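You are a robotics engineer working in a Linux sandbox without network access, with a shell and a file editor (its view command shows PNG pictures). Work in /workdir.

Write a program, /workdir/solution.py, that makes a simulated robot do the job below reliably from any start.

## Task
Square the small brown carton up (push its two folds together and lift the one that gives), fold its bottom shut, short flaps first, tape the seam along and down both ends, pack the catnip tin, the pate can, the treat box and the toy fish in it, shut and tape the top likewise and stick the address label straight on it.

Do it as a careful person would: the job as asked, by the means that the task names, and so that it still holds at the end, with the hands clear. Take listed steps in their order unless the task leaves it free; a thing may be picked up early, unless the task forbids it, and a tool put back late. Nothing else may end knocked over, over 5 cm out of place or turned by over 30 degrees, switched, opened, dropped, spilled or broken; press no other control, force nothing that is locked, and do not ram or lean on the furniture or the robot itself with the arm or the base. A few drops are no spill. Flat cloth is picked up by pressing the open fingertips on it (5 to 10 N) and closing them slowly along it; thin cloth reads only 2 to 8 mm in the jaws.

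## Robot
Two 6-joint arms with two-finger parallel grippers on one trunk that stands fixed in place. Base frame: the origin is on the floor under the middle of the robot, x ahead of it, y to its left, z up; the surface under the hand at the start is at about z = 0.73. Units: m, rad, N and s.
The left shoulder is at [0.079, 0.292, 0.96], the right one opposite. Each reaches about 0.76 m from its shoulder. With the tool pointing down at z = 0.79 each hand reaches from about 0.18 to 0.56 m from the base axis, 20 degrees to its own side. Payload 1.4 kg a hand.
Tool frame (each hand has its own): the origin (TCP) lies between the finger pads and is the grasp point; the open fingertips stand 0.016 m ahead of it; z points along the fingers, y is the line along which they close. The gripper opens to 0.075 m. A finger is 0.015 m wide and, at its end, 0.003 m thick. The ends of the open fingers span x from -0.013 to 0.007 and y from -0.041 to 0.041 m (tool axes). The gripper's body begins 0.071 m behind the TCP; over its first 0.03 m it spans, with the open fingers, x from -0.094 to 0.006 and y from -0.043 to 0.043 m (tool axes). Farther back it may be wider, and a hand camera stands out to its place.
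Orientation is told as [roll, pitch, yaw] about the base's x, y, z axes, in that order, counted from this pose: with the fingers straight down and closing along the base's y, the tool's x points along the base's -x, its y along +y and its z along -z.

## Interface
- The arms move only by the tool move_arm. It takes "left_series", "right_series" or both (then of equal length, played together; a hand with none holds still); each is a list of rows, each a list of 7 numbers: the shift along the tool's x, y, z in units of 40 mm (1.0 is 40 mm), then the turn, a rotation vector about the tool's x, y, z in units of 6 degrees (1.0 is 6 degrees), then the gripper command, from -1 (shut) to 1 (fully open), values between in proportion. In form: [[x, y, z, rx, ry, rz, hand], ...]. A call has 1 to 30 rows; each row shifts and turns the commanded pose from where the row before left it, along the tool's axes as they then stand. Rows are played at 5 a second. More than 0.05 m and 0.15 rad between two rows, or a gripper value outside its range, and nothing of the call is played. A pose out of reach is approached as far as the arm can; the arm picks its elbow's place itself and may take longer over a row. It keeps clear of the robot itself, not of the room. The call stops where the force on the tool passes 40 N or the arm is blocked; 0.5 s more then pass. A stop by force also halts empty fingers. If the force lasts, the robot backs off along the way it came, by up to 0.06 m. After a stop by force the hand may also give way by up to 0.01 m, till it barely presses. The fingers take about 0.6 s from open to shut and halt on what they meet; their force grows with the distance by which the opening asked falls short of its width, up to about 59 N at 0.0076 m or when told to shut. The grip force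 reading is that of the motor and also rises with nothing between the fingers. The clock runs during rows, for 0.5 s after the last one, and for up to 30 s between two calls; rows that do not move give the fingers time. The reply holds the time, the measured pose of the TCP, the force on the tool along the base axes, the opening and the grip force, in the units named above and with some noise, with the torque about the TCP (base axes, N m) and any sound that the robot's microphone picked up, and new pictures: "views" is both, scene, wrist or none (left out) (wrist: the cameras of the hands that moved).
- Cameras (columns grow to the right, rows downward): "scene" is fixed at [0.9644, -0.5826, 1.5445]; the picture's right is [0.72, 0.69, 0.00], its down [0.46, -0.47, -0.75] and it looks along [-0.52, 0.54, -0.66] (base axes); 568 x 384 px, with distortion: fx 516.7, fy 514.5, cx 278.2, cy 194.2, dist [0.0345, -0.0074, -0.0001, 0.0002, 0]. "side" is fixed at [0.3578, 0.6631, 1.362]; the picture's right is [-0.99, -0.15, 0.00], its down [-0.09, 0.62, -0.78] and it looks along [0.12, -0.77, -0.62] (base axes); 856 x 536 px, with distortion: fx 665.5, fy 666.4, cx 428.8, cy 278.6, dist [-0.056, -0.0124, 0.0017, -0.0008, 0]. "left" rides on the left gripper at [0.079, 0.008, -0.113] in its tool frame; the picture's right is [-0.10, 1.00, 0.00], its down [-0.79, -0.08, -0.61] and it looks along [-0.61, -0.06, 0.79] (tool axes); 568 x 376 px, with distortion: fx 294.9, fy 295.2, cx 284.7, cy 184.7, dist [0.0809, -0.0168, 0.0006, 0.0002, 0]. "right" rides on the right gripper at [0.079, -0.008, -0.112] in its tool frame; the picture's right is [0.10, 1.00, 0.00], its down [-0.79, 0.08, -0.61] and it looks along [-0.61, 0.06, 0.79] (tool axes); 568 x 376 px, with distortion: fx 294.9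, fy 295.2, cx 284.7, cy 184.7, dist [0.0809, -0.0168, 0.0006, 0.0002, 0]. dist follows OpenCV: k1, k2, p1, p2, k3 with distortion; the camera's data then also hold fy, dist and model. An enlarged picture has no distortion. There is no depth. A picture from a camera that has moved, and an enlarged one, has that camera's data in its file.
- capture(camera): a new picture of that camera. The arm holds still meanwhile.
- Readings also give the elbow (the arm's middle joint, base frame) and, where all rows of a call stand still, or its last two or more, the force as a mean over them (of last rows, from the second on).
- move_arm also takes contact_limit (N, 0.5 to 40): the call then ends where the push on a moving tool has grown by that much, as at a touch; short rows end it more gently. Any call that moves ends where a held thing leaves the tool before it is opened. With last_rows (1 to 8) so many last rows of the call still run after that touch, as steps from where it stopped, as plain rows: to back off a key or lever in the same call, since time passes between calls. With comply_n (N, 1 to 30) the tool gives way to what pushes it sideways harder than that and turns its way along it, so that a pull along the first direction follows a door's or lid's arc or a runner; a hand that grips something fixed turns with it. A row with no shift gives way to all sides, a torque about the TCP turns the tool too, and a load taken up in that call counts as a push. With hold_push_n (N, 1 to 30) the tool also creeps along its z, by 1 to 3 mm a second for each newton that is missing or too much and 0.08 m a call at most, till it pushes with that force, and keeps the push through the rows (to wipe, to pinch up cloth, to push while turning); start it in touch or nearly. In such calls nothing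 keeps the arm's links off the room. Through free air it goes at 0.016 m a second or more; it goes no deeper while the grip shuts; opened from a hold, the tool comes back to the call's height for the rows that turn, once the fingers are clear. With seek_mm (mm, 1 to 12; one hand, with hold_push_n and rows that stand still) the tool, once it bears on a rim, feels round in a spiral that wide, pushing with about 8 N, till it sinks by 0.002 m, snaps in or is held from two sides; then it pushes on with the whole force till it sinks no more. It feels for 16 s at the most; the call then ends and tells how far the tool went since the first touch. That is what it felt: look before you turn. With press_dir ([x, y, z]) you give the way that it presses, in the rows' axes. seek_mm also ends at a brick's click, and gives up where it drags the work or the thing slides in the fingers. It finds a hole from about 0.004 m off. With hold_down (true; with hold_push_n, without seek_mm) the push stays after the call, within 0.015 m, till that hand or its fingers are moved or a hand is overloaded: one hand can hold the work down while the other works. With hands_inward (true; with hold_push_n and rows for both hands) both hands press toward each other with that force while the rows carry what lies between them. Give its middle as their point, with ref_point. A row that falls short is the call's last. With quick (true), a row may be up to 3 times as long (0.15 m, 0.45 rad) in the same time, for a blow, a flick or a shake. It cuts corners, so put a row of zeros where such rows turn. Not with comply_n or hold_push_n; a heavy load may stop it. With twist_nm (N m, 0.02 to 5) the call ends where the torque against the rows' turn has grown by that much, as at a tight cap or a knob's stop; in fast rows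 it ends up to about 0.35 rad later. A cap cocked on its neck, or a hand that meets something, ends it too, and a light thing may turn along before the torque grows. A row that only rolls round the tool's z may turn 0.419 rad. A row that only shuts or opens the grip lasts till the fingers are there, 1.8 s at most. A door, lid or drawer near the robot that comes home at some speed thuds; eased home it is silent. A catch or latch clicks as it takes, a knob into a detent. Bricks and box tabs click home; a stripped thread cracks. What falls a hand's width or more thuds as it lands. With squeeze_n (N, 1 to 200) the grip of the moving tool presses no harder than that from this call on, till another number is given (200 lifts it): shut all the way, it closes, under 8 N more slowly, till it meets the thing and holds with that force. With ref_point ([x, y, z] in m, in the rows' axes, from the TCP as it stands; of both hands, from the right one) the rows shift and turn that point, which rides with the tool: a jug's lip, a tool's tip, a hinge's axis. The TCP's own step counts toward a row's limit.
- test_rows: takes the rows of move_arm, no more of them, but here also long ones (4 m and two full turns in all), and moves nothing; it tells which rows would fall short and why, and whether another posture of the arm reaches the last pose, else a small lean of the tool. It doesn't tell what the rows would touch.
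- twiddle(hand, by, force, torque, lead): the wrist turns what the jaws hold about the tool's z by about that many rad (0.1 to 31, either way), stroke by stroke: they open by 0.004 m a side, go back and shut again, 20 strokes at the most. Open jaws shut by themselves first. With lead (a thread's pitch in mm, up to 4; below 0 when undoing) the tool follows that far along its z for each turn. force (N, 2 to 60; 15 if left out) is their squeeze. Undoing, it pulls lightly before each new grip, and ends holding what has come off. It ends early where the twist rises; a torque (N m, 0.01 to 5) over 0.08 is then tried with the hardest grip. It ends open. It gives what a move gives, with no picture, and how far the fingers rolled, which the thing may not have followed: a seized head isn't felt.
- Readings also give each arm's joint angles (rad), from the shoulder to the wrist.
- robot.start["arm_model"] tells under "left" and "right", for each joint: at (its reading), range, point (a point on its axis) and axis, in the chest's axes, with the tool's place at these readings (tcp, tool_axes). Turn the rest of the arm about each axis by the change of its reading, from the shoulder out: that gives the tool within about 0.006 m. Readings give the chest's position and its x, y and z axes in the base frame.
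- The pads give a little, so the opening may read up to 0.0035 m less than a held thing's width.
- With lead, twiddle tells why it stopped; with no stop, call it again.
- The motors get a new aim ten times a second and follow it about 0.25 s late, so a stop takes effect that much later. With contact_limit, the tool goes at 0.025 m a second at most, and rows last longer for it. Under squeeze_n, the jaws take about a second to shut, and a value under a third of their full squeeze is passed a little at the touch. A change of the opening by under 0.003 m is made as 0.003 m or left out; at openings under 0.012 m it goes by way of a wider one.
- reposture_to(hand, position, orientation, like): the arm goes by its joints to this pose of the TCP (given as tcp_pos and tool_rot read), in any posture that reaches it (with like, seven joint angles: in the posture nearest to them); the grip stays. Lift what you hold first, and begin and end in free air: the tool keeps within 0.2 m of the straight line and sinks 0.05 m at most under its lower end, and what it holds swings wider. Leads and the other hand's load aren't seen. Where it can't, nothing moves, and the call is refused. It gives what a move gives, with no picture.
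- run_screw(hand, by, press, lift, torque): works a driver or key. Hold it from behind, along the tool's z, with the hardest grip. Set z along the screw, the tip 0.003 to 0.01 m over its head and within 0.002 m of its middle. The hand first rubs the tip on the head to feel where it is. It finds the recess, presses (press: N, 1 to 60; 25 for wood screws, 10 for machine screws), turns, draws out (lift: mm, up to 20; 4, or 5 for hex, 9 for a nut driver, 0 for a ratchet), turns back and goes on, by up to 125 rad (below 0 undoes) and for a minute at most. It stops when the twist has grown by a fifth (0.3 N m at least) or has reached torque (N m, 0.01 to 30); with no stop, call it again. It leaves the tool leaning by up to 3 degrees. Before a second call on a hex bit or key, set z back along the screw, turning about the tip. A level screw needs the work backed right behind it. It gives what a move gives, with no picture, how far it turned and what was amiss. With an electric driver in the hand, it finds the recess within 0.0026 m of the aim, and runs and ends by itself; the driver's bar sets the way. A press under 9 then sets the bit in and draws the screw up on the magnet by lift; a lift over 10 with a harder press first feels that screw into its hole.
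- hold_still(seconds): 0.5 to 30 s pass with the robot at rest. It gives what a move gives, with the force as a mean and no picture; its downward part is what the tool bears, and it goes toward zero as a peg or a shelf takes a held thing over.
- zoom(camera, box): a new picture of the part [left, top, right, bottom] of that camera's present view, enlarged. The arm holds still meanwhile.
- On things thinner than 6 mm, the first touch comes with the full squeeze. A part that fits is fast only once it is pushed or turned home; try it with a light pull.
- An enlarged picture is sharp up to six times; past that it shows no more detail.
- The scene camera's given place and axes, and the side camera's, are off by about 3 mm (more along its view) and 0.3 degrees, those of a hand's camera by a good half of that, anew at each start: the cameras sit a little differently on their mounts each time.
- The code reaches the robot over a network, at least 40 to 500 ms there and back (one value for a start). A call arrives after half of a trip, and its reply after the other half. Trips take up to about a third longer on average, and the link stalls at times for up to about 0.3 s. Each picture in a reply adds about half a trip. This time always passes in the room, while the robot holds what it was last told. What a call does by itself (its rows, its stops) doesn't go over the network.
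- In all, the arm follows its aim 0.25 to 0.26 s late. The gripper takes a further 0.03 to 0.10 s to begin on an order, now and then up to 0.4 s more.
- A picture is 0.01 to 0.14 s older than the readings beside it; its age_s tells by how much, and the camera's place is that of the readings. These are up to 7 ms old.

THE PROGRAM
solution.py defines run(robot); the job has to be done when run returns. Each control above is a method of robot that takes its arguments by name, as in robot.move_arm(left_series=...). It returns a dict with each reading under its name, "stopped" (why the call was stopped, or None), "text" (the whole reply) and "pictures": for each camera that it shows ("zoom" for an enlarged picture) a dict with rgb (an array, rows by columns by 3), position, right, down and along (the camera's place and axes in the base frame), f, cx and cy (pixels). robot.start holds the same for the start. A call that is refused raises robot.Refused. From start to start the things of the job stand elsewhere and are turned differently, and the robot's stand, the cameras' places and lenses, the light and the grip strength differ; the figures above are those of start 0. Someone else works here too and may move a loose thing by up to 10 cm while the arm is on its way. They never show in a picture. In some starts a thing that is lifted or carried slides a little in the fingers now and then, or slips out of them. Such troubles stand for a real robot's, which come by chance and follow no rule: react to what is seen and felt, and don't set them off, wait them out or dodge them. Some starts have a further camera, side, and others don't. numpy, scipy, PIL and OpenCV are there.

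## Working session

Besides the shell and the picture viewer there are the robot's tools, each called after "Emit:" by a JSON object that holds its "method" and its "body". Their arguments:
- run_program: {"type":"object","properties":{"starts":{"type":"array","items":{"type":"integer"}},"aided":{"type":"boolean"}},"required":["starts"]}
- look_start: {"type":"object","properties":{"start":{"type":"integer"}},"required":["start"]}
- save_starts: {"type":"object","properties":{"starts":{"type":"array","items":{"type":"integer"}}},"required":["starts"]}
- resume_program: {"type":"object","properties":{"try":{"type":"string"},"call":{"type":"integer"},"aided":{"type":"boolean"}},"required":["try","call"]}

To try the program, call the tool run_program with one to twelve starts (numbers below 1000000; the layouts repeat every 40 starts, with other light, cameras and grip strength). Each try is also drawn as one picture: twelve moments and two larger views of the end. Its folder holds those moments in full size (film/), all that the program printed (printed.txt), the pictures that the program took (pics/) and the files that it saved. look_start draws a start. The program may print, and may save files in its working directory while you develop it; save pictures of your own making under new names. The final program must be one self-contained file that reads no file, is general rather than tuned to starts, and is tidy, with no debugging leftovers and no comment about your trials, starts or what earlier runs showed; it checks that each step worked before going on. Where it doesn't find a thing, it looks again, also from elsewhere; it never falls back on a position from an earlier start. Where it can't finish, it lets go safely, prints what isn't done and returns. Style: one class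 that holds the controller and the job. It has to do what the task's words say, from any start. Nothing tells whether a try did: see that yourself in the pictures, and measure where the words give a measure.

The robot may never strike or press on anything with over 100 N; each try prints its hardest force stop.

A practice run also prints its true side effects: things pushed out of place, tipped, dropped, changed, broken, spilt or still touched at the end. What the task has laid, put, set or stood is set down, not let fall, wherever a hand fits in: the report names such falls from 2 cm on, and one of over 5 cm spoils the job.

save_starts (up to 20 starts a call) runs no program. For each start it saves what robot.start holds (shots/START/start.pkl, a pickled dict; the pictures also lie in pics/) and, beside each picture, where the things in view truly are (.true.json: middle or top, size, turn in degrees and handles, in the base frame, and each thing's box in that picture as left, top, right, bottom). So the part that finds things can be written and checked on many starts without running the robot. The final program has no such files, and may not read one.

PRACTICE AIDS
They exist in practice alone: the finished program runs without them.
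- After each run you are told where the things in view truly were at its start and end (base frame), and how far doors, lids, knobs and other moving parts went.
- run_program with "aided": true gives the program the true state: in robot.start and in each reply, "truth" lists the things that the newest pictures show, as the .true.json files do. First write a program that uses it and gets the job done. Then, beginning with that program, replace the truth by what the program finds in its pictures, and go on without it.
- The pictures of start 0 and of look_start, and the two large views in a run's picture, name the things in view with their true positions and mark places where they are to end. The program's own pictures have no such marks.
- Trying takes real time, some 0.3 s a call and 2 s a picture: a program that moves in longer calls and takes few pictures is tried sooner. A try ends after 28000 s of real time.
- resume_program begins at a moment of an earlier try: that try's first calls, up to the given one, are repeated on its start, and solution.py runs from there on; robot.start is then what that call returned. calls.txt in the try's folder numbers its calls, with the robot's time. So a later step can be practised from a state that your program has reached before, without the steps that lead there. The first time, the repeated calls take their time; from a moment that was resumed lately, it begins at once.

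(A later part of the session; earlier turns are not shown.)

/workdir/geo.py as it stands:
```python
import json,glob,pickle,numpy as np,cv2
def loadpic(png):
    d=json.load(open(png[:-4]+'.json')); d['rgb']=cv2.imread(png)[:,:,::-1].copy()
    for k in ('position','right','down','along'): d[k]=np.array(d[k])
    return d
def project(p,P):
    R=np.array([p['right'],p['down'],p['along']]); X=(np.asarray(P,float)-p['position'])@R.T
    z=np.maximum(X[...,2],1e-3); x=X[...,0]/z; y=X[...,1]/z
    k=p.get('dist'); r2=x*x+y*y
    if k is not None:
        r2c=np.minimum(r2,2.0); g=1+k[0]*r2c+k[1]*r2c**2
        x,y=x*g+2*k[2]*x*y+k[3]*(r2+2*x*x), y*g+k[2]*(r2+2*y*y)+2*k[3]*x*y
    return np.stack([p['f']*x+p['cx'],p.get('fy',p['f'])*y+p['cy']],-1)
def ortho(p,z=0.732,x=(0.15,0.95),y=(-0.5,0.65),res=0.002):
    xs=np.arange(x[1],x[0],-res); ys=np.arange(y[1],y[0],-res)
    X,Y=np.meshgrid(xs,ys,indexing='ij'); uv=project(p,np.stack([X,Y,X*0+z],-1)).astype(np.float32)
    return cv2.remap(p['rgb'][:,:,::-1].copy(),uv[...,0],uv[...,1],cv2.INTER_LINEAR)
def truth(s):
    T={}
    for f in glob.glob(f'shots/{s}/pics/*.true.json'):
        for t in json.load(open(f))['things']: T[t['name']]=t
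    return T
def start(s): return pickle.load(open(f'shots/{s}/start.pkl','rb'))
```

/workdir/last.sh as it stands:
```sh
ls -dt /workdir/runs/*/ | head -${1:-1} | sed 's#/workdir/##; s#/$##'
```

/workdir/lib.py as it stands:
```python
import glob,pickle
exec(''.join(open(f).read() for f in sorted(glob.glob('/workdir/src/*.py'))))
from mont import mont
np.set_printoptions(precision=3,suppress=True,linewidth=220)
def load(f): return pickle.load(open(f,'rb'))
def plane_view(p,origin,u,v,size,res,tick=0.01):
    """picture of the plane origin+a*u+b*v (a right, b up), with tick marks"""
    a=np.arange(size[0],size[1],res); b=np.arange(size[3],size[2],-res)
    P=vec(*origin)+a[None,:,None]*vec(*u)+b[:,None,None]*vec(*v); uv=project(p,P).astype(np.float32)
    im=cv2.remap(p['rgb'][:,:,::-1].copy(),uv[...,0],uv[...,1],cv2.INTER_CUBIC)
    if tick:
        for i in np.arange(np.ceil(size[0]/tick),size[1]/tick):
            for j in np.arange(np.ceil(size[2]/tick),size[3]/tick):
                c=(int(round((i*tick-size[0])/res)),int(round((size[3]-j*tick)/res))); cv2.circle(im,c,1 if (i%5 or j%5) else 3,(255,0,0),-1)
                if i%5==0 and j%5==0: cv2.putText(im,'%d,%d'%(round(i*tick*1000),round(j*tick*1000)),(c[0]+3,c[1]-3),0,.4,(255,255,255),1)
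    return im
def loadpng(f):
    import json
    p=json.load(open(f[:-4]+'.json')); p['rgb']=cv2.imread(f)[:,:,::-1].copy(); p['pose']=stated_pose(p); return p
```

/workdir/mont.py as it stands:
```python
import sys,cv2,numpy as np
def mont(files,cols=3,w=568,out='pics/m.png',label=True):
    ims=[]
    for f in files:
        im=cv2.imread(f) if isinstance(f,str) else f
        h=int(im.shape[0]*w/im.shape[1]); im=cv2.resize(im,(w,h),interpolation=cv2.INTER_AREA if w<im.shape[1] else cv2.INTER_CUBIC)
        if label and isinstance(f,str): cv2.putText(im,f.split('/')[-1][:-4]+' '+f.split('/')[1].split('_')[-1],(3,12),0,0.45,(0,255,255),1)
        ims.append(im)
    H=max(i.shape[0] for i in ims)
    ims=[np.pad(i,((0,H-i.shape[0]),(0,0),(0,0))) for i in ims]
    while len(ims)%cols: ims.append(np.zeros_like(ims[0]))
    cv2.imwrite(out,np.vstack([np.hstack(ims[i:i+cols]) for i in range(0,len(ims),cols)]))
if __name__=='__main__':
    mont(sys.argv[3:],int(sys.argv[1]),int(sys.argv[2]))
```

```bash
cd /workdir && sed -n 1,240p src/75_carton.py
```

```text
    # ------------------------------------------------------------ squaring the carton up

    def squaring_plan(self, K, least=-np.inf):
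        """How easily the folds of the carton at K are pushed together, and how far each hand is skewed for it."""
        boxes, ease, skews = self.boxes(CARTON), 1, {}
        self.opening = dict(FOLD_OPENING)
        for hand in HANDS:
            def rate(least, skew):
                T = fold_pose(K, self.shear, hand, self.shear, skew)
                poses = [shifted(T, -0.015 * SIGN[hand] * K[:3, 0]), fold_pose(K, self.shear, hand, 1.83, skew)]
                return self.ease(hand, poses, boxes, least=least)

            if ease > least:
                rating, (skews[hand],) = self.best(rate, SIGN[hand] * vec(0, 0.35, 0.6, -0.3), enough=0.6)
                ease = min(ease, rating)
        return ease, skews

    def flat_room(self, K):
        """The gap between the flat carton at K and the things round it."""
        edge = placed(level(*K[:3, 3], yaw_of(K)), outline(LENGTH + WIDTH, 2 * (LONG_HINGE + FLAP), 0.005))
        return ball_gaps(edge, self.boxes("table", CARTON)).min()

    def squaring_ease(self, K, least=-np.inf):
        room = min(self.flat_room(K), K[0, 3] - 0.18 * abs(K[0, 0]) - self.front - 0.06) / EASY_GAP
        room = min(room, 1 if abs(wrap(yaw_of(K) + SQUARE)) < 0.3 else 0)
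        return room if room <= least else min(room, self.squaring_plan(K, least)[0])

    def drag_flat(self, target):
        """Press on the flat carton and slide it as far toward `target` as the room and one hold allow."""
        K, boxes = self.things[CARTON], self.boxes(CARTON)
        centre, turn = K[:3, 3], wrap(yaw_of(target) - yaw_of(K))
        self.opening = {h: 0.05 for h in HANDS}
        needed = min(self.flat_room(K), 0.015) - 0.002

        def moved(by, angle, part=1):
            return pose(centre + part * by, rot(part * angle * Z)) @ pose(-centre)

        def hold(hand, spot, motion):
            outward = unit((spot - (0.06, 0.3 * SIGN[hand], 0)) * (1, 1, 0))
            poses = [tool(np.r_[spot[:2], MAT + 0.01], tilt * outward - Z, np.cross(Z, outward)) for tilt in (0, 0.25, 0.5)]
            ease, (T,) = self.best(lambda least, T: self.ease(hand, [T, motion @ T], boxes, least=least), poses, enough=0.3)
            on_table = min(spot[0], apply(motion, spot)[0]) > self.front + 0.01
            return {hand: T} if ease > 0.15 and on_table else {}

        def holds(by, angle):
            if min(self.flat_room(moved(by, angle, part) @ K) for part in np.arange(8, 0, -1) / 8) < needed:
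                return {}
            for skew in (0, -0.4, 0.4):
                arm = 0.1 * heading(SQUARE + skew - angle / 2)
                both = {**hold(LEFT, centre + arm, moved(by, angle)), **hold(RIGHT, centre - arm, moved(by, angle))}
                if len(both) == 2:
                    return both
            return {} if angle else hold(LEFT, centre, moved(by, 0)) or hold(RIGHT, centre, moved(by, 0))

        steps = itertools.product(np.clip(turn, -0.8, 0.8) * vec(1, 0.5, 0), *[np.arange(-0.12, 0.121, 0.03)] * 2)
        for angle, *off in sorted(steps, key=lambda step: 0.3 * abs(turn - step[0]) + np.hypot(*step[1:])):
            by = np.r_[target[:2, 3] + off - centre[:2], 0]
            poses = holds(by, angle) if centre[0] + by[0] > self.front + 0.06 else {}
            if poses:
                break
        self.note("pick", "drag", list(poses), centre, by, np.degrees([turn, angle]))  #dev
        require(poses, "the flat carton cannot be slid into place")
        for hand, T in poses.items():
            self.travel(hand, shifted(T, 0.03 * Z))
        self.move(0.04, **poses)
        motion = moved(by, angle)
        self.push = {h: (2 * unit((motion @ T - T)[:3, 3] - 1e-6 * Z) - 5 * Z, TIP * Z) for h, T in poses.items()}
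        self.move(0.06, **{h: [moved(by, angle, part) @ T for part in (0, 0.25, 0.5, 0.75, 1)] for h, T in poses.items()})
        self.remember(CARTON, motion @ K)

    def place_flat(self):
        K = self.things[CARTON]

        def at(spot, yaw):
            return pose((*spot, K[2, 3]), rot((yaw - yaw_of(K)) * Z) @ K[:3, :3])

        top, picks = self.best(lambda least, *p: self.squaring_ease(at(*p), least), self.spots((0.44, 0.03)),
                               vec(0, 0.2, -0.2) - SQUARE)
        self.note("pick", "flat place", round(top, 2), picks)  #dev

        def is_placed():
            self.see_carton()
            K = self.things[CARTON]
            return apart(K, at(*picks))[0] < 0.04 and self.squaring_ease(K) > min(top, 0.6) / 2

        self.achieve(is_placed, lambda: self.drag_flat(at(*picks)), tries=8)

    def push_folds(self):
        """Push the two folds together, lift the one that gives, and take it well past square as card springs back."""
        if self.shear < 0.25:
            self.place_flat()
        K, first = self.things[CARTON], self.shear
        skews, inward = self.squaring_plan(K)[1], {h: SIGN[h] * K[:3, 0] for h in HANDS}

        def at(shear, back=0.0, up=0.0):
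            return {h: shifted(fold_pose(K, first, h, shear, skews[h]), up * Z - back * inward[h]) for h in HANDS}

        def press(force, shear, down=0.0):
            slope = np.arctan2(WIDTH * np.sin(shear), LENGTH + WIDTH * np.cos(shear))
            self.push = {LEFT: (force * np.cos(slope) * inward[LEFT] - (1.5 + force / 8) * Z, TIP * Z),
                         RIGHT: (force * (np.cos(slope) * inward[RIGHT] - np.sin(slope) * Z) - down * Z, TIP * Z)}

        def check(limit):
            require(max(np.linalg.norm(self.lag(h)) for h in HANDS) < limit, "a fold has slipped off the fingertips")

        for hand, T in at(first, 0.015, 0.04).items():
            self.travel(hand, T)
        self.move(**at(first, 0.014, 0.008))
        self.settle(*HANDS)
        press(0, first, 2)
        self.move(0.03, **at(first, 0.012, -0.001 - 0.006 * (first > 0.1)))
        self.move(0.02, **at(first, 0, -0.001 - 0.006 * (first > 0.1)))
        for force in np.unique(np.minimum((4, 7, 12, 18), np.interp(first, *FOLD_FORCE))):
            press(force, first, 1.5 * (force < 7))
            self.stay(*HANDS, rows=2)
            if force == 7:
                self.move(0.03, right=at(first, 0, 0.015)[RIGHT])
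            check(0.025 + 0.02 * (first > 0.1))
        self.shear = 1.4
        self.remember(CARTON, pose(np.r_[K[:2, 3], MAT + WIDTH / 2 + BOARD], K[:3, :3]))
        for shear, force in zip(*FOLD_FORCE):
            if shear > first + 0.05:
                press(force, shear)
                self.move(0.05, **at(shear))
                check(0.04)

        def lean(shear, force):
            self.push = {RIGHT: (force * unit(0.35 * inward[RIGHT] - Z), TIP * Z)}
            self.move(0.05, right=at(shear)[RIGHT])

        lean(1.83, 5)
        self.move(left=[at(1.83, 0.04, 0.05)[LEFT], at(1.83, 0.12, 0.2)[LEFT]])
        lean(2.1, 4)
        lean(2.32, 4)
        self.robot.hold_still(seconds=SETTING)
        for shear, force in ((2.06, 2), (1.8, 1), (1.54, 0), (1.22, 0)):
            lean(shear, force)
        self.move(right=at(1.22, 0.03, 0.03)[RIGHT])

    def square_up(self):
        self.achieve(lambda: self.see_carton() and self.shear > 1.25, self.push_folds, tries=6)

    # ------------------------------------------------------------ turning and moving the carton

    def tip_up(self):
        """Pinch the uppermost flap of the lying carton and lift it until the carton stands on its other end."""
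        K = self.things[CARTON]
        ahead, axis = -K[:3, 2], np.cross(K[:3, 2], Z)
        roof = max(range(4), key=lambda index: self.solids[CARTON][index][0][2, 3])
        wall, half = self.solids[CARTON][roof]
        hinge = wall @ pose(half[2] * Z)
        reach = np.max((box_corners(self.solids[CARTON]) - K[:3, 3]) @ ahead)
        foot = np.r_[(K[:3, 3] + reach * ahead)[:2], MAT]
        slide = vec(max(0.41, self.front + 0.1), np.clip(K[1, 3], -0.03, 0.12), MAT) - (K[2, 3] - MAT) * ahead - foot

        def motion(angle):
            part = np.clip((angle - 0.12) / 1.1, 0, 1)
            return pose(foot + part * slide + 0.012 * np.sin(np.pi * part) * Z, rot(angle * axis)) @ pose(-foot)

        def plan(first, last, skew, flip):
            grasp = tool(vec(-0.04 * skew, 0, 0.038), skew * X - Z, flip * Y)
            way = [motion(angle) @ hinge @ pose(R=rot((angle - np.clip(angle + 0.3, first, last)) * X)) @ grasp
                   for angle in np.linspace(0.12, SQUARE, 9)]
            entry = shifted(way[0], apply(hinge, vec(-0.04 * skew, 0, 0.024)) - apply(way[0], TIP * Z))
            return [entry @ pose(-0.07 * Z), entry] + way + [way[-1] @ pose(-0.05 * Z)]

        self.opening = {h: 0.07 for h in HANDS}
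        boxes = self.boxes(CARTON)
        ease, (*picks, hand) = self.best(lambda least, *p: self.ease(p[-1], plan(*p[:-1]), boxes, least=least),
                                         (0.6, 0.75), (1.35, 1.2), (0.45, -0.45, 0, 0.8, -0.8), (1, -1), HANDS, enough=0.5)
        self.note("pick", "tip up", round(ease, 2), picks, hand)  #dev
        require(ease > 0, "no arm can tip the carton up")
        way = plan(*picks)
        self.travel(hand, shifted(way[0], -0.02 * Z))
        self.move(0.08, **{hand: way[1]})
        self.opening[hand] = 0.01
        self.move(0.05, **{hand: way[2]})
        self.pinch(hand)
        self.snap("pinch", K[:3, 3] + .05 * Z, .6, ("scene",))  #dev
        self.remember(CARTON, motion(SQUARE) @ K)
        self.move(0.08, **{hand: way[3:-3]})
        self.snap("mid", K[:3, 3] + .05 * Z, .6, ("scene",))  #dev
        self.move(0.04, **{hand: way[-3:-1]})
        self.snap("up", K[:3, 3] + .05 * Z, .6, ("scene",)); self.err("up", hand)  #dev
        self.grip(**{hand: 0.03})
        self.move(**{hand: way[-1]})

    def pinch(self, *hands):
        self.grip(FLAP_SQUEEZE, **{h: 0.0 for h in hands})
        require(min(map(self.jaws, hands)) > 0.0012, "the flap is not between the fingers")

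    def roll_over(self):
        """Clamp the upturned carton near an upper corner, lift it till it hangs and lay it on its far short wall."""
        K = self.carton_frame(X)
        ahead, across, height = K[:3, 0], np.cross(Z, K[:3, 0]), 2 * LONG_HINGE + FLAP + BOARD / 2
        foot = np.r_[(K[:3, 3] + (LENGTH / 2 + BOARD) * ahead)[:2], MAT]
        slide = vec(max(0.45, self.front + 0.1), 0.03, MAT) - height / 2 * ahead - foot
        radius = (height - 0.025) * Z - (LENGTH - 0.018) * ahead
        upright = np.arctan2(-radius @ ahead, radius[2])
        stages = [(0, 0, 0.045, 0.015), (0, 0, 0, 0.01), *((upright * part, 0.6 * part, 0, 0) for part in np.arange(6) / 5),
                  (upright, 0.7, 0.008, 0), (upright, 1, 0.008, 0),
                  *((angle, 1, 0, 0) for angle in np.linspace(upright + 0.1, SQUARE, 5)),
                  (SQUARE, 1, 0, 0.012), (SQUARE, 1, 0.045, 0.015)]

        def motion(angle, part, up):
            return pose(foot + part * slide + up * Z, rot(angle * across)) @ pose(-foot)

        self.opening, ways = {h: FULL_OPENING for h in HANDS}, {}
        for hand in HANDS:
            def plan(tilt, swing, lean):
                return [pad_on(hand, apply(motion(angle, part, up), foot + radius + SIGN[hand] * (WIDTH / 2 + BOARD + out) * across),
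                               across, tilt, lean - swing * min(1, angle / upright), FULL_OPENING) for angle, part, up, out in stages]

            ways[hand] = plan(*self.pick(hand, plan, (0.75, 0.85), (0.6, 0.3, 0), (0.5, 0.7, 0.2, 0.9), but=(CARTON,), enough=0.5))
        for hand in HANDS:
            self.travel(hand, ways[hand][0])
        self.move(0.08, **{h: way[1] for h, way in ways.items()})
        self.settle(*HANDS, tries=2)
        self.push = {h: (-5 * SIGN[h] * across, vec(0, SIGN[h] * FULL_OPENING / 2, TIP)) for h in HANDS}
        self.move(0.03, **{h: way[2] for h, way in ways.items()})
        self.err("clamp", *HANDS)  #dev
        self.move(0.06, **{h: way[3:8] for h, way in ways.items()})
        self.snap("hang", K[:3, 3] + .05 * Z, .7, ("scene",)); self.err("hang", *HANDS)  #dev
        require((self.lag(LEFT) - self.lag(RIGHT)) @ across < 0.02, "the carton has slipped from the hands")
        self.remember(CARTON, motion(SQUARE, 1, 0) @ K)
        self.move(0.06, **{h: way[8:-2] for h, way in ways.items()})
        self.push.clear()
        self.move(0.06, **{h: way[-2:] for h, way in ways.items()})

    def stand_up(self):
        """Bring the end that is to be worked on to the top."""
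        self.achieve(lambda: self.see_carton() and self.things[CARTON][2, 2] > 0.5,
                     lambda: self.roll_over() if self.things[CARTON][2, 2] < -0.5 else self.tip_up(), tries=6)

    def turn_over(self):
        self.shear, self.flaps = np.pi - self.shear, self.flaps[::-1, [2, 1, 0, 3]]
        self.remember(CARTON, self.things[CARTON] @ pose(R=rot(np.pi * X)))
        self.stand_up()
```

```bash
cd /workdir && sed -n 241,470p src/75_carton.py; cat mock.py show.sh ed.py
```

```text
    def carton_frame(self, toward):
        """The carton's pose, with its length counted in the direction nearer to `toward`."""
        if self.things[CARTON][:3, 0] @ toward < 0:
            self.flaps = np.roll(self.flaps, 2, axis=1)
            self.remember(CARTON, self.things[CARTON] @ level(0, 0, 0, np.pi))
        return self.things[CARTON]

    def spots(self, near):
        spots = itertools.product(np.arange(max(0.34, self.front + 0.07), 0.55, 0.02), np.arange(-0.14, 0.25, 0.02))
        return sorted(spots, key=lambda spot: np.linalg.norm(np.subtract(spot, near)))

    def bring_carton(self, rate, near, yaws):
        """See to it that the standing carton is at a place that `rate` likes."""
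        self.see_carton()
        height, others = self.things[CARTON][2, 3], self.boxes("table", CARTON, *filter(self.is_packed, SIZE))
        edge = outline(LENGTH + 0.02, WIDTH + 0.02, 0)
        edge = np.vstack([edge + vec(0, 0, MAT + up - height, 0) for up in (0.02, 0.075)])

        def rating(K, least=-np.inf):
            room = ball_gaps(placed(K, edge), others).min() / EASY_GAP
            return room if room <= least else min(room, rate(K, least))

        top, (spot, yaw) = self.best(lambda least, spot, yaw: rating(level(*spot, height, yaw), least),
                                     self.spots(near), yaws, enough=0.8)
        target = level(*spot, height, yaw)
        self.note("pick", "place", round(top, 2), vec(*spot), yaw, "now", round(rating(self.carton_frame(heading(yaw))), 2))  #dev

        def is_there():
            self.see_carton()
            K = self.carton_frame(heading(yaw))
            distance, angle = apart(K, target)
            return angle < 0.25 and K[0, 3] > self.front + 0.05 and (rating(K) > min(top, 0.8) / 2 or distance + angle / 5 < 0.012)

        self.achieve(is_there, lambda: self.shift_carton(target), tries=6)

    def shift_carton(self, target):
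        """Lift the open carton by a long flap and take it as far toward `target` as one grip allows."""
        K = self.things[CARTON]
        packed = list(filter(self.is_packed, SIZE))

        def plan(part, skew, hand, index, flip):
            grasp = inverse(K) @ self.solids[CARTON][index][0] @ tool(0.005 * Z, skew * X - Z, flip * Y)
            way = [blend(K, target, step) @ grasp for step in np.linspace(0, part, 5)]
            return [way[0] @ pose(-0.05 * Z), way[0], *(shifted(T, 0.006 * Z) for T in way), way[-1], way[-1] @ pose(-0.05 * Z)]

        self.opening = {h: 0.036 for h in HANDS}
        boxes = self.boxes(CARTON)
        ease, picks = self.best(lambda least, *p: self.ease(p[2], plan(*p), boxes, least=least),
                                (1, 0.6, 0.3), (0, 0.3, -0.3, 0.6, -0.6, 1, -1), HANDS, (4, 6), (1, -1), enough=0.3)
        self.note("pick", "shift", round(ease, 2), picks)  #dev
        require(ease > 0, "no arm can move the carton")
        hand, way, motion = picks[2], plan(*picks), blend(K, target, picks[0]) @ inverse(K)
        self.travel(hand, way[0])
        self.move(**{hand: way[1]})
        self.pinch(hand)
        for name in [CARTON] + packed:
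            self.remember(name, motion @ self.things[name])
        self.move(0.06, **{hand: way[2:-1]})
        self.grip(**{hand: 0.036})
        self.move(**{hand: way[-1]})

    # ------------------------------------------------------------ folding the flaps

    def hinges(self, K, pair):
        """The way from the right hand's flap of a pair to the left hand's, and the middle of each one's hinge."""
        across = K[:3, 1 - pair] * np.sign(K[1, 1 - pair])
        half, height = ((WIDTH, LONG_HINGE), (LENGTH, SHORT_HINGE))[pair]
        return across, {h: K[:3, 3] + SIGN[h] * (half + BOARD) / 2 * across + height * Z for h in HANDS}

    def flap_of(self, hand, pair):
        across = SIGN[hand] * self.hinges(self.things[CARTON], pair)[0]
        return max((pair, pair + 2), key=lambda index: self.solids[CARTON][index][0][:3, 3] @ across)

    def straddle_flap(self, hand, index, angles):
        """Bring the open jaws round an upper flap at the first of these angles, and give the tool's poses for all of them."""
        flaps = [carton_panels(self.things[CARTON], self.shear, np.full((2, 4), angle))[4 + index][0] for angle in angles]

        def plan(skew):
            way = [flap @ tool(0.005 * Z, SIGN[hand] * skew * X - Z, SIGN[hand] * Y) for flap in flaps]
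            return [way[0] @ pose(-0.055 * Z)] + way

        self.opening[hand] = 0.06
        above, *way = plan(*self.pick(hand, plan, (0.15, 0.35, -0.1, 0.6, -0.35, 0.85), but=(CARTON,), enough=0.6))
        self.travel(hand, above)
        self.move(**{hand: way[0]})
        return way

    def spread_pair(self, pair):
        """Bend two opposite flaps outward and hold them till their creases have set."""
        ways = {h: self.straddle_flap(h, self.flap_of(h, pair), (-0.25, -0.55, -0.85, -1.1)) for h in HANDS}
        self.pinch(*HANDS)
        self.flaps[0, pair::2] = -0.55
        self.move(0.06, **{h: way[1:] for h, way in ways.items()})
        self.robot.hold_still(seconds=SETTING)
        self.snap("spread", self.things[CARTON][:3, 3] + .05 * Z, .6, ("scene",)); self.err("spread", *HANDS)  #dev
        self.move(0.08, **{h: way[2:0:-1] for h, way in ways.items()})
        self.grip(left=0.036, right=0.036)
        self.move(**{h: way[1] @ pose(-0.055 * Z) for h, way in ways.items()})
        self.remember(CARTON, self.things[CARTON])

    def fold_pair(self, pair):
        """Fold two opposite flaps in, each with the outer finger of open jaws, and hold them till their creases have set.

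        The carton is held by the second flap while the first is folded, and then by the first. If it is still
        askew, both short flaps go in at once, which squares it.
        """
        across, hinge = self.hinges(self.things[CARTON], pair)
        angle = {h: self.flaps[0, self.flap_of(h, pair)] for h in HANDS}
        end, narrow, tilts = ((SQUARE, 0.02, (0.75, 0.85, 0.95)), (1.7, 0.05, (0.35, 0.45)))[pair]

        def normal(hand, a):
            return SIGN[hand] * across * np.cos(a) + Z * np.sin(a)

        def at(hand, a, tilt, lean, gap=0.002):
            point = hinge[hand] + 0.046 * normal(hand, a + SQUARE) + gap * normal(hand, a)
            return pad_on(hand, point, across, np.interp(a, (-0.6, 0, 0.5, 1.3), (0.7, 0.35, 0.35, tilt)), lean, self.opening[hand])

        def above(hand, a, *style):
            return shifted(at(hand, a, *style, 0.015), 0.04 * normal(hand, min(a, 0) + SQUARE))

        def pad(hand):
            return vec(-0.002, SIGN[hand] * self.opening[hand] / 2, TIP)

        def fold(*hands, holder=None):
            self.move(0.08, **{h: at(h, angle[h], *style[h], 0.006) for h in hands})
            for step in range(18):
                aim = {h: min(angle[h] + 0.35, min(map(angle.get, hands)) + 0.56, end) for h in hands}
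                for hand in hands:
                    self.opening[hand] = np.interp(angle[hand], (0.9, 1.25), (0.06, narrow))
                    self.push[hand] = -min(3.5 + step, 7 if angle[hand] > 0.7 else 12) * normal(hand, angle[hand] + 0.15), pad(hand)
                poses = {h: at(h, aim[h], *style[h]) if h in hands else self.aim(h) for h in HANDS}
                if holder:
                    lag, force = self.lag(holder), self.push[OTHER[holder]][0]
                    self.push[holder] = -force @ across * across - 6 * Z * (holder == first), TIP * Z
                self.move(0.05, **poses)
                for hand in HANDS:
                    hinge[hand] += (lag - self.lag(holder)) @ across * across if holder else 0
                for hand in hands:
                    arm = apply(self.here(hand), pad(hand)) - hinge[hand]
                    angle[hand] = np.arctan2(-arm @ normal(hand, 0), arm[2]) + 0.035
                log.append("/".join("%.0f" % np.degrees(angle[h]) for h in hands))  #dev
                if min(aim.values()) == end and min(map(angle.get, hands)) > end - 0.23:
                    self.note("fold", *log); log.clear()  #dev
                    return
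            self.note("fold", *log)  #dev
            raise Trouble("a flap does not give")

        log = []  #dev
        self.opening = {h: narrow for h in HANDS}
        style = {h: self.pick(h, lambda *p: [above(h, angle[h], *p), at(h, end, *p, 0.012)], tilts, (0.15, 0.25, 0.35, 0, 0.55, 0.7),
                              but=(CARTON,), also=self.solids[CARTON][4:8:2] * (pair == SHORT), enough=0.6) for h in HANDS}
        second, first = sorted(HANDS, key=angle.get)
        self.opening = {h: 0.06 for h in HANDS}
        self.travel(first, above(first, angle[first], *style[first]))
        if angle[second] > 0.3 or pair == SHORT and abs(self.shear - SQUARE) > 0.09:
            self.travel(second, above(second, angle[second], *style[second]))
            fold(*HANDS)
        else:
            self.straddle_flap(second, self.flap_of(second, pair), [angle[second]])
            self.pinch(second)
            fold(first, holder=second)
            self.snap("fold1", self.things[CARTON][:3, 3] + .05 * Z, .6, ("scene",))  #dev
            del self.push[second]
            self.grip(**{second: 0.06})
            fold(second, holder=first)
        self.robot.hold_still(seconds=SETTING)
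        self.snap("fold2", self.things[CARTON][:3, 3] + .05 * Z, .6, ("scene",))  #dev
        self.push.clear()
        self.move(0.06, **{h: at(h, 1.15, *style[h]) for h in HANDS})
        self.opening = {h: 0.045 for h in HANDS}
        self.move(0.06, **{h: [at(h, 0.7, *style[h]), above(h, 0.4, *style[h])] for h in HANDS})
        self.shear, self.flaps[0, pair::2] = SQUARE, SPRING_BACK * (end - 0.1)
        self.remember(CARTON, self.things[CARTON])

    def crease_pose(self, K, hand, opening, up, lean=0.3, tilt=0.1):
        across, hinge = self.hinges(K, SHORT)
        return pad_on(hand, hinge[hand] + 0.0028 * SIGN[hand] * across + up * Z, across, tilt, lean, opening)

    def crease(self):
        """Squeeze each short flap against its wall, so that it stays down while the long flaps are folded over it."""
        K, depth = self.things[CARTON], 0.022
        self.opening = {h: 0.05 for h in HANDS}
        style = {h: self.pick(h, lambda *p: [self.crease_pose(K, h, 0.04, up, *p) for up in (0.05, -depth)],
                              (0.3, 0.4, 0.2), (0.1, 0.2, 0.3), but=(CARTON,), enough=0.5) for h in HANDS}

        def at(opening, up):
            return {h: self.crease_pose(K, h, opening, up, *style[h]) for h in HANDS}

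        for hand, T in at(0.04, 0.05).items():
            self.travel(hand, T)
        self.settle(*HANDS, tries=2)
        self.push = {h: (-4 * Z, TIP * Z) for h in HANDS}
        self.move(0.05, **at(0.042, -depth))
        self.flaps[0, SHORT::2] = 1.64
        for opening in (0.036, 0.025, 0.0133):
            self.opening = {h: opening for h in HANDS}
            self.send({h: [self.solve(h, T)] * 2 for h, T in at(opening, -depth).items()}, squeeze_n=30)
        self.robot.hold_still(seconds=SETTING)
        self.snap("crease", K[:3, 3], .5, ("scene",)); self.err("crease", *HANDS)  #dev
        self.push.clear()
        self.opening = {h: 0.045 for h in HANDS}
        self.move(0.06, **at(0.035, -depth / 2))
        self.move(0.08, **at(0.035, 0.03))
        self.remember(CARTON, K)

    def creasing_ease(self, K, least):
        boxes = self.boxes(CARTON, *SIZE)
        return min(self.ease(h, [self.crease_pose(K, h, 0.04, up) for up in (0.05, -0.022)], boxes, least=least) for h in HANDS)

    def fold_short_flaps(self):
        def fold():
            self.bring_carton(self.creasing_ease, (0.4, 0.0), (SQUARE, SQUARE - 0.2))
            return self.fold_pair(SHORT) if self.flaps[0, SHORT::2].min() < 0.75 else self.crease()

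        self.achieve(lambda: self.see_carton() and self.flaps[0, SHORT::2].min() > 1.5, fold, tries=6)

    def fold_long_flaps(self):
        def fold():
            self.bring_carton(self.taping_ease, *TAPING_PLACE)
            self.fold_pair(LONG)

        self.achieve(lambda: self.see_carton() and self.flaps[0, LONG::2].min() > 0.7, fold)
"""Kinematic stand-in for smoke tests: python3 mock.py [start]"""
import sys,os,runpy,copy
from kin import *
import geo
class Mock:
    class Refused(Exception): pass
    def __init__(s,n):
        s.start=geo.start(n); s.truth=list(geo.truth(n).values()); s.start['truth']=s.truth
        s.T={h:read_pose(s.start,h) for h in SIDES}; s.g={h:1 for h in SIDES}; s.t=0; s.n=0
    def reply(s,pics=()):
        s.n+=1
        r={'stopped':None,'text':'','time':s.t,'truth':s.truth,'pictures':{c:dict(s.start['pictures'][c if c!='zoom' else 'scene']) for c in pics}}
        for h in SIDES:
            T=s.T[h]; q=ik(h,T); g=SIGN[h]
            r.update({h+'_tcp_pos':T[:3,3].tolist(),h+'_tool_rot':Rotation.from_matrix(T[:3,:3]@DOWN).as_euler('xyz').tolist(),h+'_contact_force':[0,0,0],h+'_torque':[0,0,0],h+'_opening':(s.g[h]+1)*.0375,h+'_grasp_force':0,h+'_joint angles':[-g*q[0],q[1],0,q[2],q[3],np.pi/2+g*q[4],-g*q[5]]})
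        return r
    def move_arm(s,left_series=None,right_series=None,views=None,**k):
        if left_series and right_series: assert len(left_series)==len(right_series)
        for h,S in zip(SIDES,(left_series,right_series)):
            if S is None: continue
            assert 1<=len(S)<=30; worst=9
            for r in S:
                r=np.array(r); m=3 if k.get('quick') else 1
                assert np.linalg.norm(r[:3])*.04<=.05*m and np.linalg.norm(r[3:6])*np.radians(6)<=.15*m and abs(r[6])<=1,r
                s.T[h]=s.T[h]@pose(r[:3]*.04,rot(r[3:6]*np.radians(6))); s.g[h]=r[6]
                q=ik(h,s.T[h])
                if margin(q)<worst: worst,wq,wp=margin(q),q,s.T[h][:3,3]
            if worst<0: print('  mock: call',s.n+1,h,'out of range',wq.round(2),wp.round(3))
        s.t+=len(left_series or right_series)*.2+.7
        return s.reply([h for h,S in zip(SIDES,(left_series,right_series)) if S and views in('wrist','both')]+(['scene'] if views in('scene','both') else []))
    def reposture_to(s,hand,position,orientation,**k): s.T[hand]=pose(position,Rotation.from_euler("xyz",orientation).as_matrix()@DOWN); return s.reply()
    def hold_still(s,seconds): s.t+=seconds; return s.reply()
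    def capture(s,camera): return {'pictures':s.reply([camera])['pictures'],'truth':s.truth}
    def zoom(s,camera,box): return {'pictures':s.reply(['zoom'])['pictures'],'truth':s.truth}
if __name__=='__main__':
    m=Mock(int(sys.argv[1]) if len(sys.argv)>1 else 0); os.makedirs('/tmp/mock',exist_ok=True); os.chdir('/tmp/mock')
    G=runpy.run_path('/workdir/solution.py'); G.get('Packer',Mock).fit_arms=lambda s,x: setattr(s,'grid_shift',np.zeros(3))
    if G.get('STATE'): m.T=G['pickle'].loads(G['zlib'].decompress(G['base64'].b64decode(G['STATE'])))['command']
    G['run'](m); print('mock ok',m.n,'calls',round(m.t),'s')
# show.sh [cols width pattern]: notes and montage of the newest run
rm -f pics/m.png; d=$(sh last.sh); echo $d; cut -c1-220 $d/notes.txt | sed 's/red tape gun\[0.489, 0.344, 0.761\] y2.0 t0//'; python3 mont.py ${1:-4} ${2:-400} $d/s[0-9]*${3:-}.jpg
"""from ed import *: sub(file, old, new), cut(file, from_text, to_text, new)"""
import glob
def F(f): return f if '/' in f else glob.glob('/workdir/src/%s*.py'%f)[0]
def sub(f,a,b,all=False):
    f=F(f); s=open(f).read(); assert s.count(a)==1 or (all and a in s),(f,s.count(a),a); open(f,'w').write(s.replace(a,b))
def cut(f,a,b,new):
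    f=F(f); s=open(f).read(); i=s.index(a); j=s.index(b,i+1) if b else len(s); open(f,'w').write(s[:i]+new+s[j:])
```

```bash
cd /workdir; cat dev/draw.py; cat mont.py; ls runs/059_start40/pics | head -100 | tr '\n' ' '
```

```text
def draw(s,name,confs):
    """top and side ortho views of balls/boxes (mock only)"""
    ims=[]
    for q in confs:
        row=[]
        for ax in ((1,0),(1,2),(0,2)):
            im=np.full((420,460,3),255,np.uint8); S=500
            def px(p):
                a=-p[1]+.42 if ax[0]==1 else p[0]+.02; b=.8-p[0] if ax[1]==0 else 1.5-p[2]; return int(a*S),int(b*S)
            for T,h in zip(*s.boxes()):
                c=apply(T,np.array(list(itertools.product((-1,1),repeat=3)))*h)
                for i in range(8):
                    for k in (1,2,4):
                        if i&k: cv2.line(im,px(c[i]),px(c[i^k]),(0,120,0),1)
            for h,col in zip(HANDS,((255,0,0),(0,0,255))):
                for b in s.balls(h,s.posture(h,q[h]) if h in q else None): cv2.circle(im,px(b),int(b[3]*S),col,1)
            row.append(im)
        ims.append(np.hstack(row))
    cv2.imwrite('/workdir/pics/%s.png'%name,np.vstack(ims))
import sys,cv2,numpy as np
def mont(files,cols=3,w=568,out='pics/m.png',label=True):
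    ims=[]
    for f in files:
        im=cv2.imread(f) if isinstance(f,str) else f
        h=int(im.shape[0]*w/im.shape[1]); im=cv2.resize(im,(w,h),interpolation=cv2.INTER_AREA if w<im.shape[1] else cv2.INTER_CUBIC)
        if label and isinstance(f,str): cv2.putText(im,f.split('/')[-1][:-4]+' '+f.split('/')[1].split('_')[-1],(3,12),0,0.45,(0,255,255),1)
        ims.append(im)
    H=max(i.shape[0] for i in ims)
    ims=[np.pad(i,((0,H-i.shape[0]),(0,0),(0,0))) for i in ims]
    while len(ims)%cols: ims.append(np.zeros_like(ims[0]))
    cv2.imwrite(out,np.vstack([np.hstack(ims[i:i+cols]) for i in range(0,len(ims),cols)]))
if __name__=='__main__':
    mont(sys.argv[3:],int(sys.argv[1]),int(sys.argv[2]))
214_zoom.json 214_zoom.png 220_scene.json 220_scene.png 221_left.json 221_left.png 235_zoom.json 235_zoom.png 241_scene.json 241_scene.png 242_left.json 242_left.png 244_left.json 244_left.png 245_scene.json 245_scene.png 247_left.json 247_left.png 261_left.json 261_left.png 263_scene.json 263_scene.png 264_left.json 264_left.png 274_scene.json 274_scene.png 275_left.json 275_left.png 296_zoom.json 296_zoom.png 300_scene.json 300_scene.png 301_left.json 301_left.png 310_zoom.json 310_zoom.png 325_zoom.json 325_zoom.png 331_scene.json 331_scene.png 332_left.json 332_left.png 335_left.json 335_left.png 343_left.json 343_left.png 344_scene.json 344_scene.png 345_left.json 345_left.png 393_scene.json 393_scene.png 394_left.json 394_left.png 396_scene.json 396_scene.png 397_left.json 397_left.png 405_zoom.json 405_zoom.png 411_scene.json 411_scene.png 412_left.json 412_left.png 417_zoom.json 417_zoom.png 419_zoom.json 419_zoom.png 421_zoom.json 421_zoom.png 425_scene.json 425_scene.png 426_left.json 426_left.png 436_scene.json 436_scene.png 437_left.json 437_left.png 445_zoom.json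 445_zoom.png 452_scene.json 452_scene.png 453_left.json 453_left.png 462_zoom.json 462_zoom.png 470_scene.json 470_scene.png 471_left.json 471_left.png 473_right.json 473_right.png 481_scene.json 481_scene.png 482_left.json 482_left.png 489_zoom.json 489_zoom.png 495_scene.json 495_scene.png 
```

```bash
cd /workdir && python3 -c "
import geo,json
T=geo.truth(0)
for k,t in T.items(): print(json.dumps(t))
"
```

```text
{"name": "small brown carton", "centre": [0.46, 0.14, 0.734], "size": [0.21, 0.101, 0.004], "yaw": -90.0, "tilt": 0, "foot_top_z": [0.732, 0.735], "box": [211, 106, 345, 182]}
{"name": "catnip tin", "centre": [0.368, -0.196, 0.75], "size": [0.048, 0.047, 0.036], "yaw": 91.0, "tilt": 0, "foot_top_z": [0.732, 0.768]}
{"name": "small brown carton inside", "top": [0.415, 0.14, 0.81], "size": [0.198, 0.138], "yaw": -90.0}
{"name": "pate can", "centre": [0.418, -0.288, 0.747], "size": [0.053, 0.052, 0.03], "yaw": -147.0, "tilt": 0, "foot_top_z": [0.732, 0.762]}
{"name": "treat box", "centre": [0.448, -0.195, 0.748], "size": [0.045, 0.075, 0.032], "yaw": -87.0, "tilt": 0, "foot_top_z": [0.732, 0.764], "box": [-14, 155, 13, 206]}
{"name": "toy fish", "centre": [0.657, -0.101, 0.743], "size": [0.074, 0.034, 0.022], "yaw": -46.0, "tilt": 0, "foot_top_z": [0.732, 0.754]}
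{"name": "address label", "centre": [0.59, -0.24, 0.807], "size": [0.076, 0.114, 0.0], "yaw": -90.0, "tilt": 0, "foot_top_z": [0.806, 0.808], "box": [-16, 292, 17, 329]}
{"name": "small brown carton left bottom flap", "centre": [0.375, 0.17, 0.74], "handles": [[0.345, 0.146, 0.741]], "moves": "turns", "axis": [0.0, -1.0, 0.03], "pivot": [0.413, 0.17, 0.74], "now": 0.0, "shut_open": [90.0, 0.0], "box": [201, 36, 346, 124]}
{"name": "small brown carton front bottom flap", "centre": [0.371, 0.14, 0.734], "handles": [[0.341, 0.174, 0.734]], "moves": "turns", "axis": [0.0, 1.0, 0.0], "pivot": [0.409, 0.14, 0.734], "now": 0.0, "shut_open": [90.0, 0.0], "box": [141, 30, 345, 119]}
{"name": "small brown carton left wall", "centre": [0.46, 0.17, 0.74], "moves": "turns", "axis": [-1.0, 0.0, 0.0], "pivot": [0.46, 0.095, 0.741], "now": 2.0, "shut_open": [90.0, 0.0], "box": [214, 110, 346, 193]}
{"name": "small brown carton back bottom flap", "centre": [0.371, -0.01, 0.743], "handles": [[0.341, -0.044, 0.743]], "moves": "turns", "axis": [0.0, -1.0, 0.0], "pivot": [0.409, -0.01, 0.743], "now": 0.0, "shut_open": [90.0, 0.0], "box": [-16, 40, 211, 136]}
{"name": "small brown carton left top flap", "centre": [0.545, 0.17, 0.74], "handles": [[0.575, 0.17, 0.74]], "moves": "turns", "axis": [0.0, 1.0, -0.03], "pivot": [0.507, 0.17, 0.74], "now": 0.0, "shut_open": [90.0, 0.0], "box": [231, 181, 340, 236]}
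{"name": "small brown carton front top flap", "centre": [0.549, 0.14, 0.734], "handles": [[0.579, 0.14, 0.734]], "moves": "turns", "axis": [0.0, -1.0, 0.0], "pivot": [0.511, 0.14, 0.734], "now": 0.0, "shut_open": [90.0, 0.0], "box": [228, 193, 240, 233]}
{"name": "small brown carton back wall", "centre": [0.46, -0.01, 0.743], "moves": "turns", "axis": [-1.0, 0.0, 0.0], "pivot": [0.46, -0.115, 0.741], "now": 178.0, "shut_open": [90.0, 0.0], "box": [18, 117, 231, 209]}
{"name": "small brown carton right bottom flap", "centre": [0.375, -0.04, 0.736], "handles": [[0.345, -0.016, 0.736]], "moves": "turns", "axis": [0.0, 1.0, -0.03], "pivot": [0.413, -0.04, 0.736], "now": -0.0, "shut_open": [90.0, 0.0]}
{"name": "red tape gun", "centre": [0.489, 0.344, 0.761], "size": [0.307, 0.125, 0.058], "yaw": 2.0, "tilt": 0, "foot_top_z": [0.732, 0.79], "handles": [[0.396, 0.323, 0.761]], "box": [367, 24, 496, 267]}
```

```bash
cd /workdir && ls runs/*/p_*.pkl && python3 -c "
from lib import *
P=load('runs/009_start0/p_survey.pkl')
print(len(P),P[0].keys())
mont([p['rgb'][:,:,::-1] for p in P],6,270)
"
```

```text
runs/007_start0/p_gun0.pkl
runs/007_start0/p_gun1.pkl
runs/007_start0/p_gun2.pkl
runs/007_start0/p_gunz0.pkl
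runs/007_start0/p_gunz1.pkl
runs/007_start0/p_gunz2.pkl
runs/007_start0/p_hand0.pkl
runs/007_start0/p_hand1.pkl
runs/007_start0/p_survey.pkl
runs/009_start0/p_sights.pkl
runs/009_start0/p_survey.pkl
runs/019_start0/p_T0.pkl
runs/019_start0/p_T1.pkl
runs/019_start0/p_T2.pkl
runs/060_start40/p_pre.pkl
runs/060_start40/p_up.pkl
24 dict_keys(['position', 'right', 'down', 'along', 'f', 'cx', 'cy', 'fy', 'dist', 'model', 'age_s', 'rgb', 'pose', 'camera'])
```

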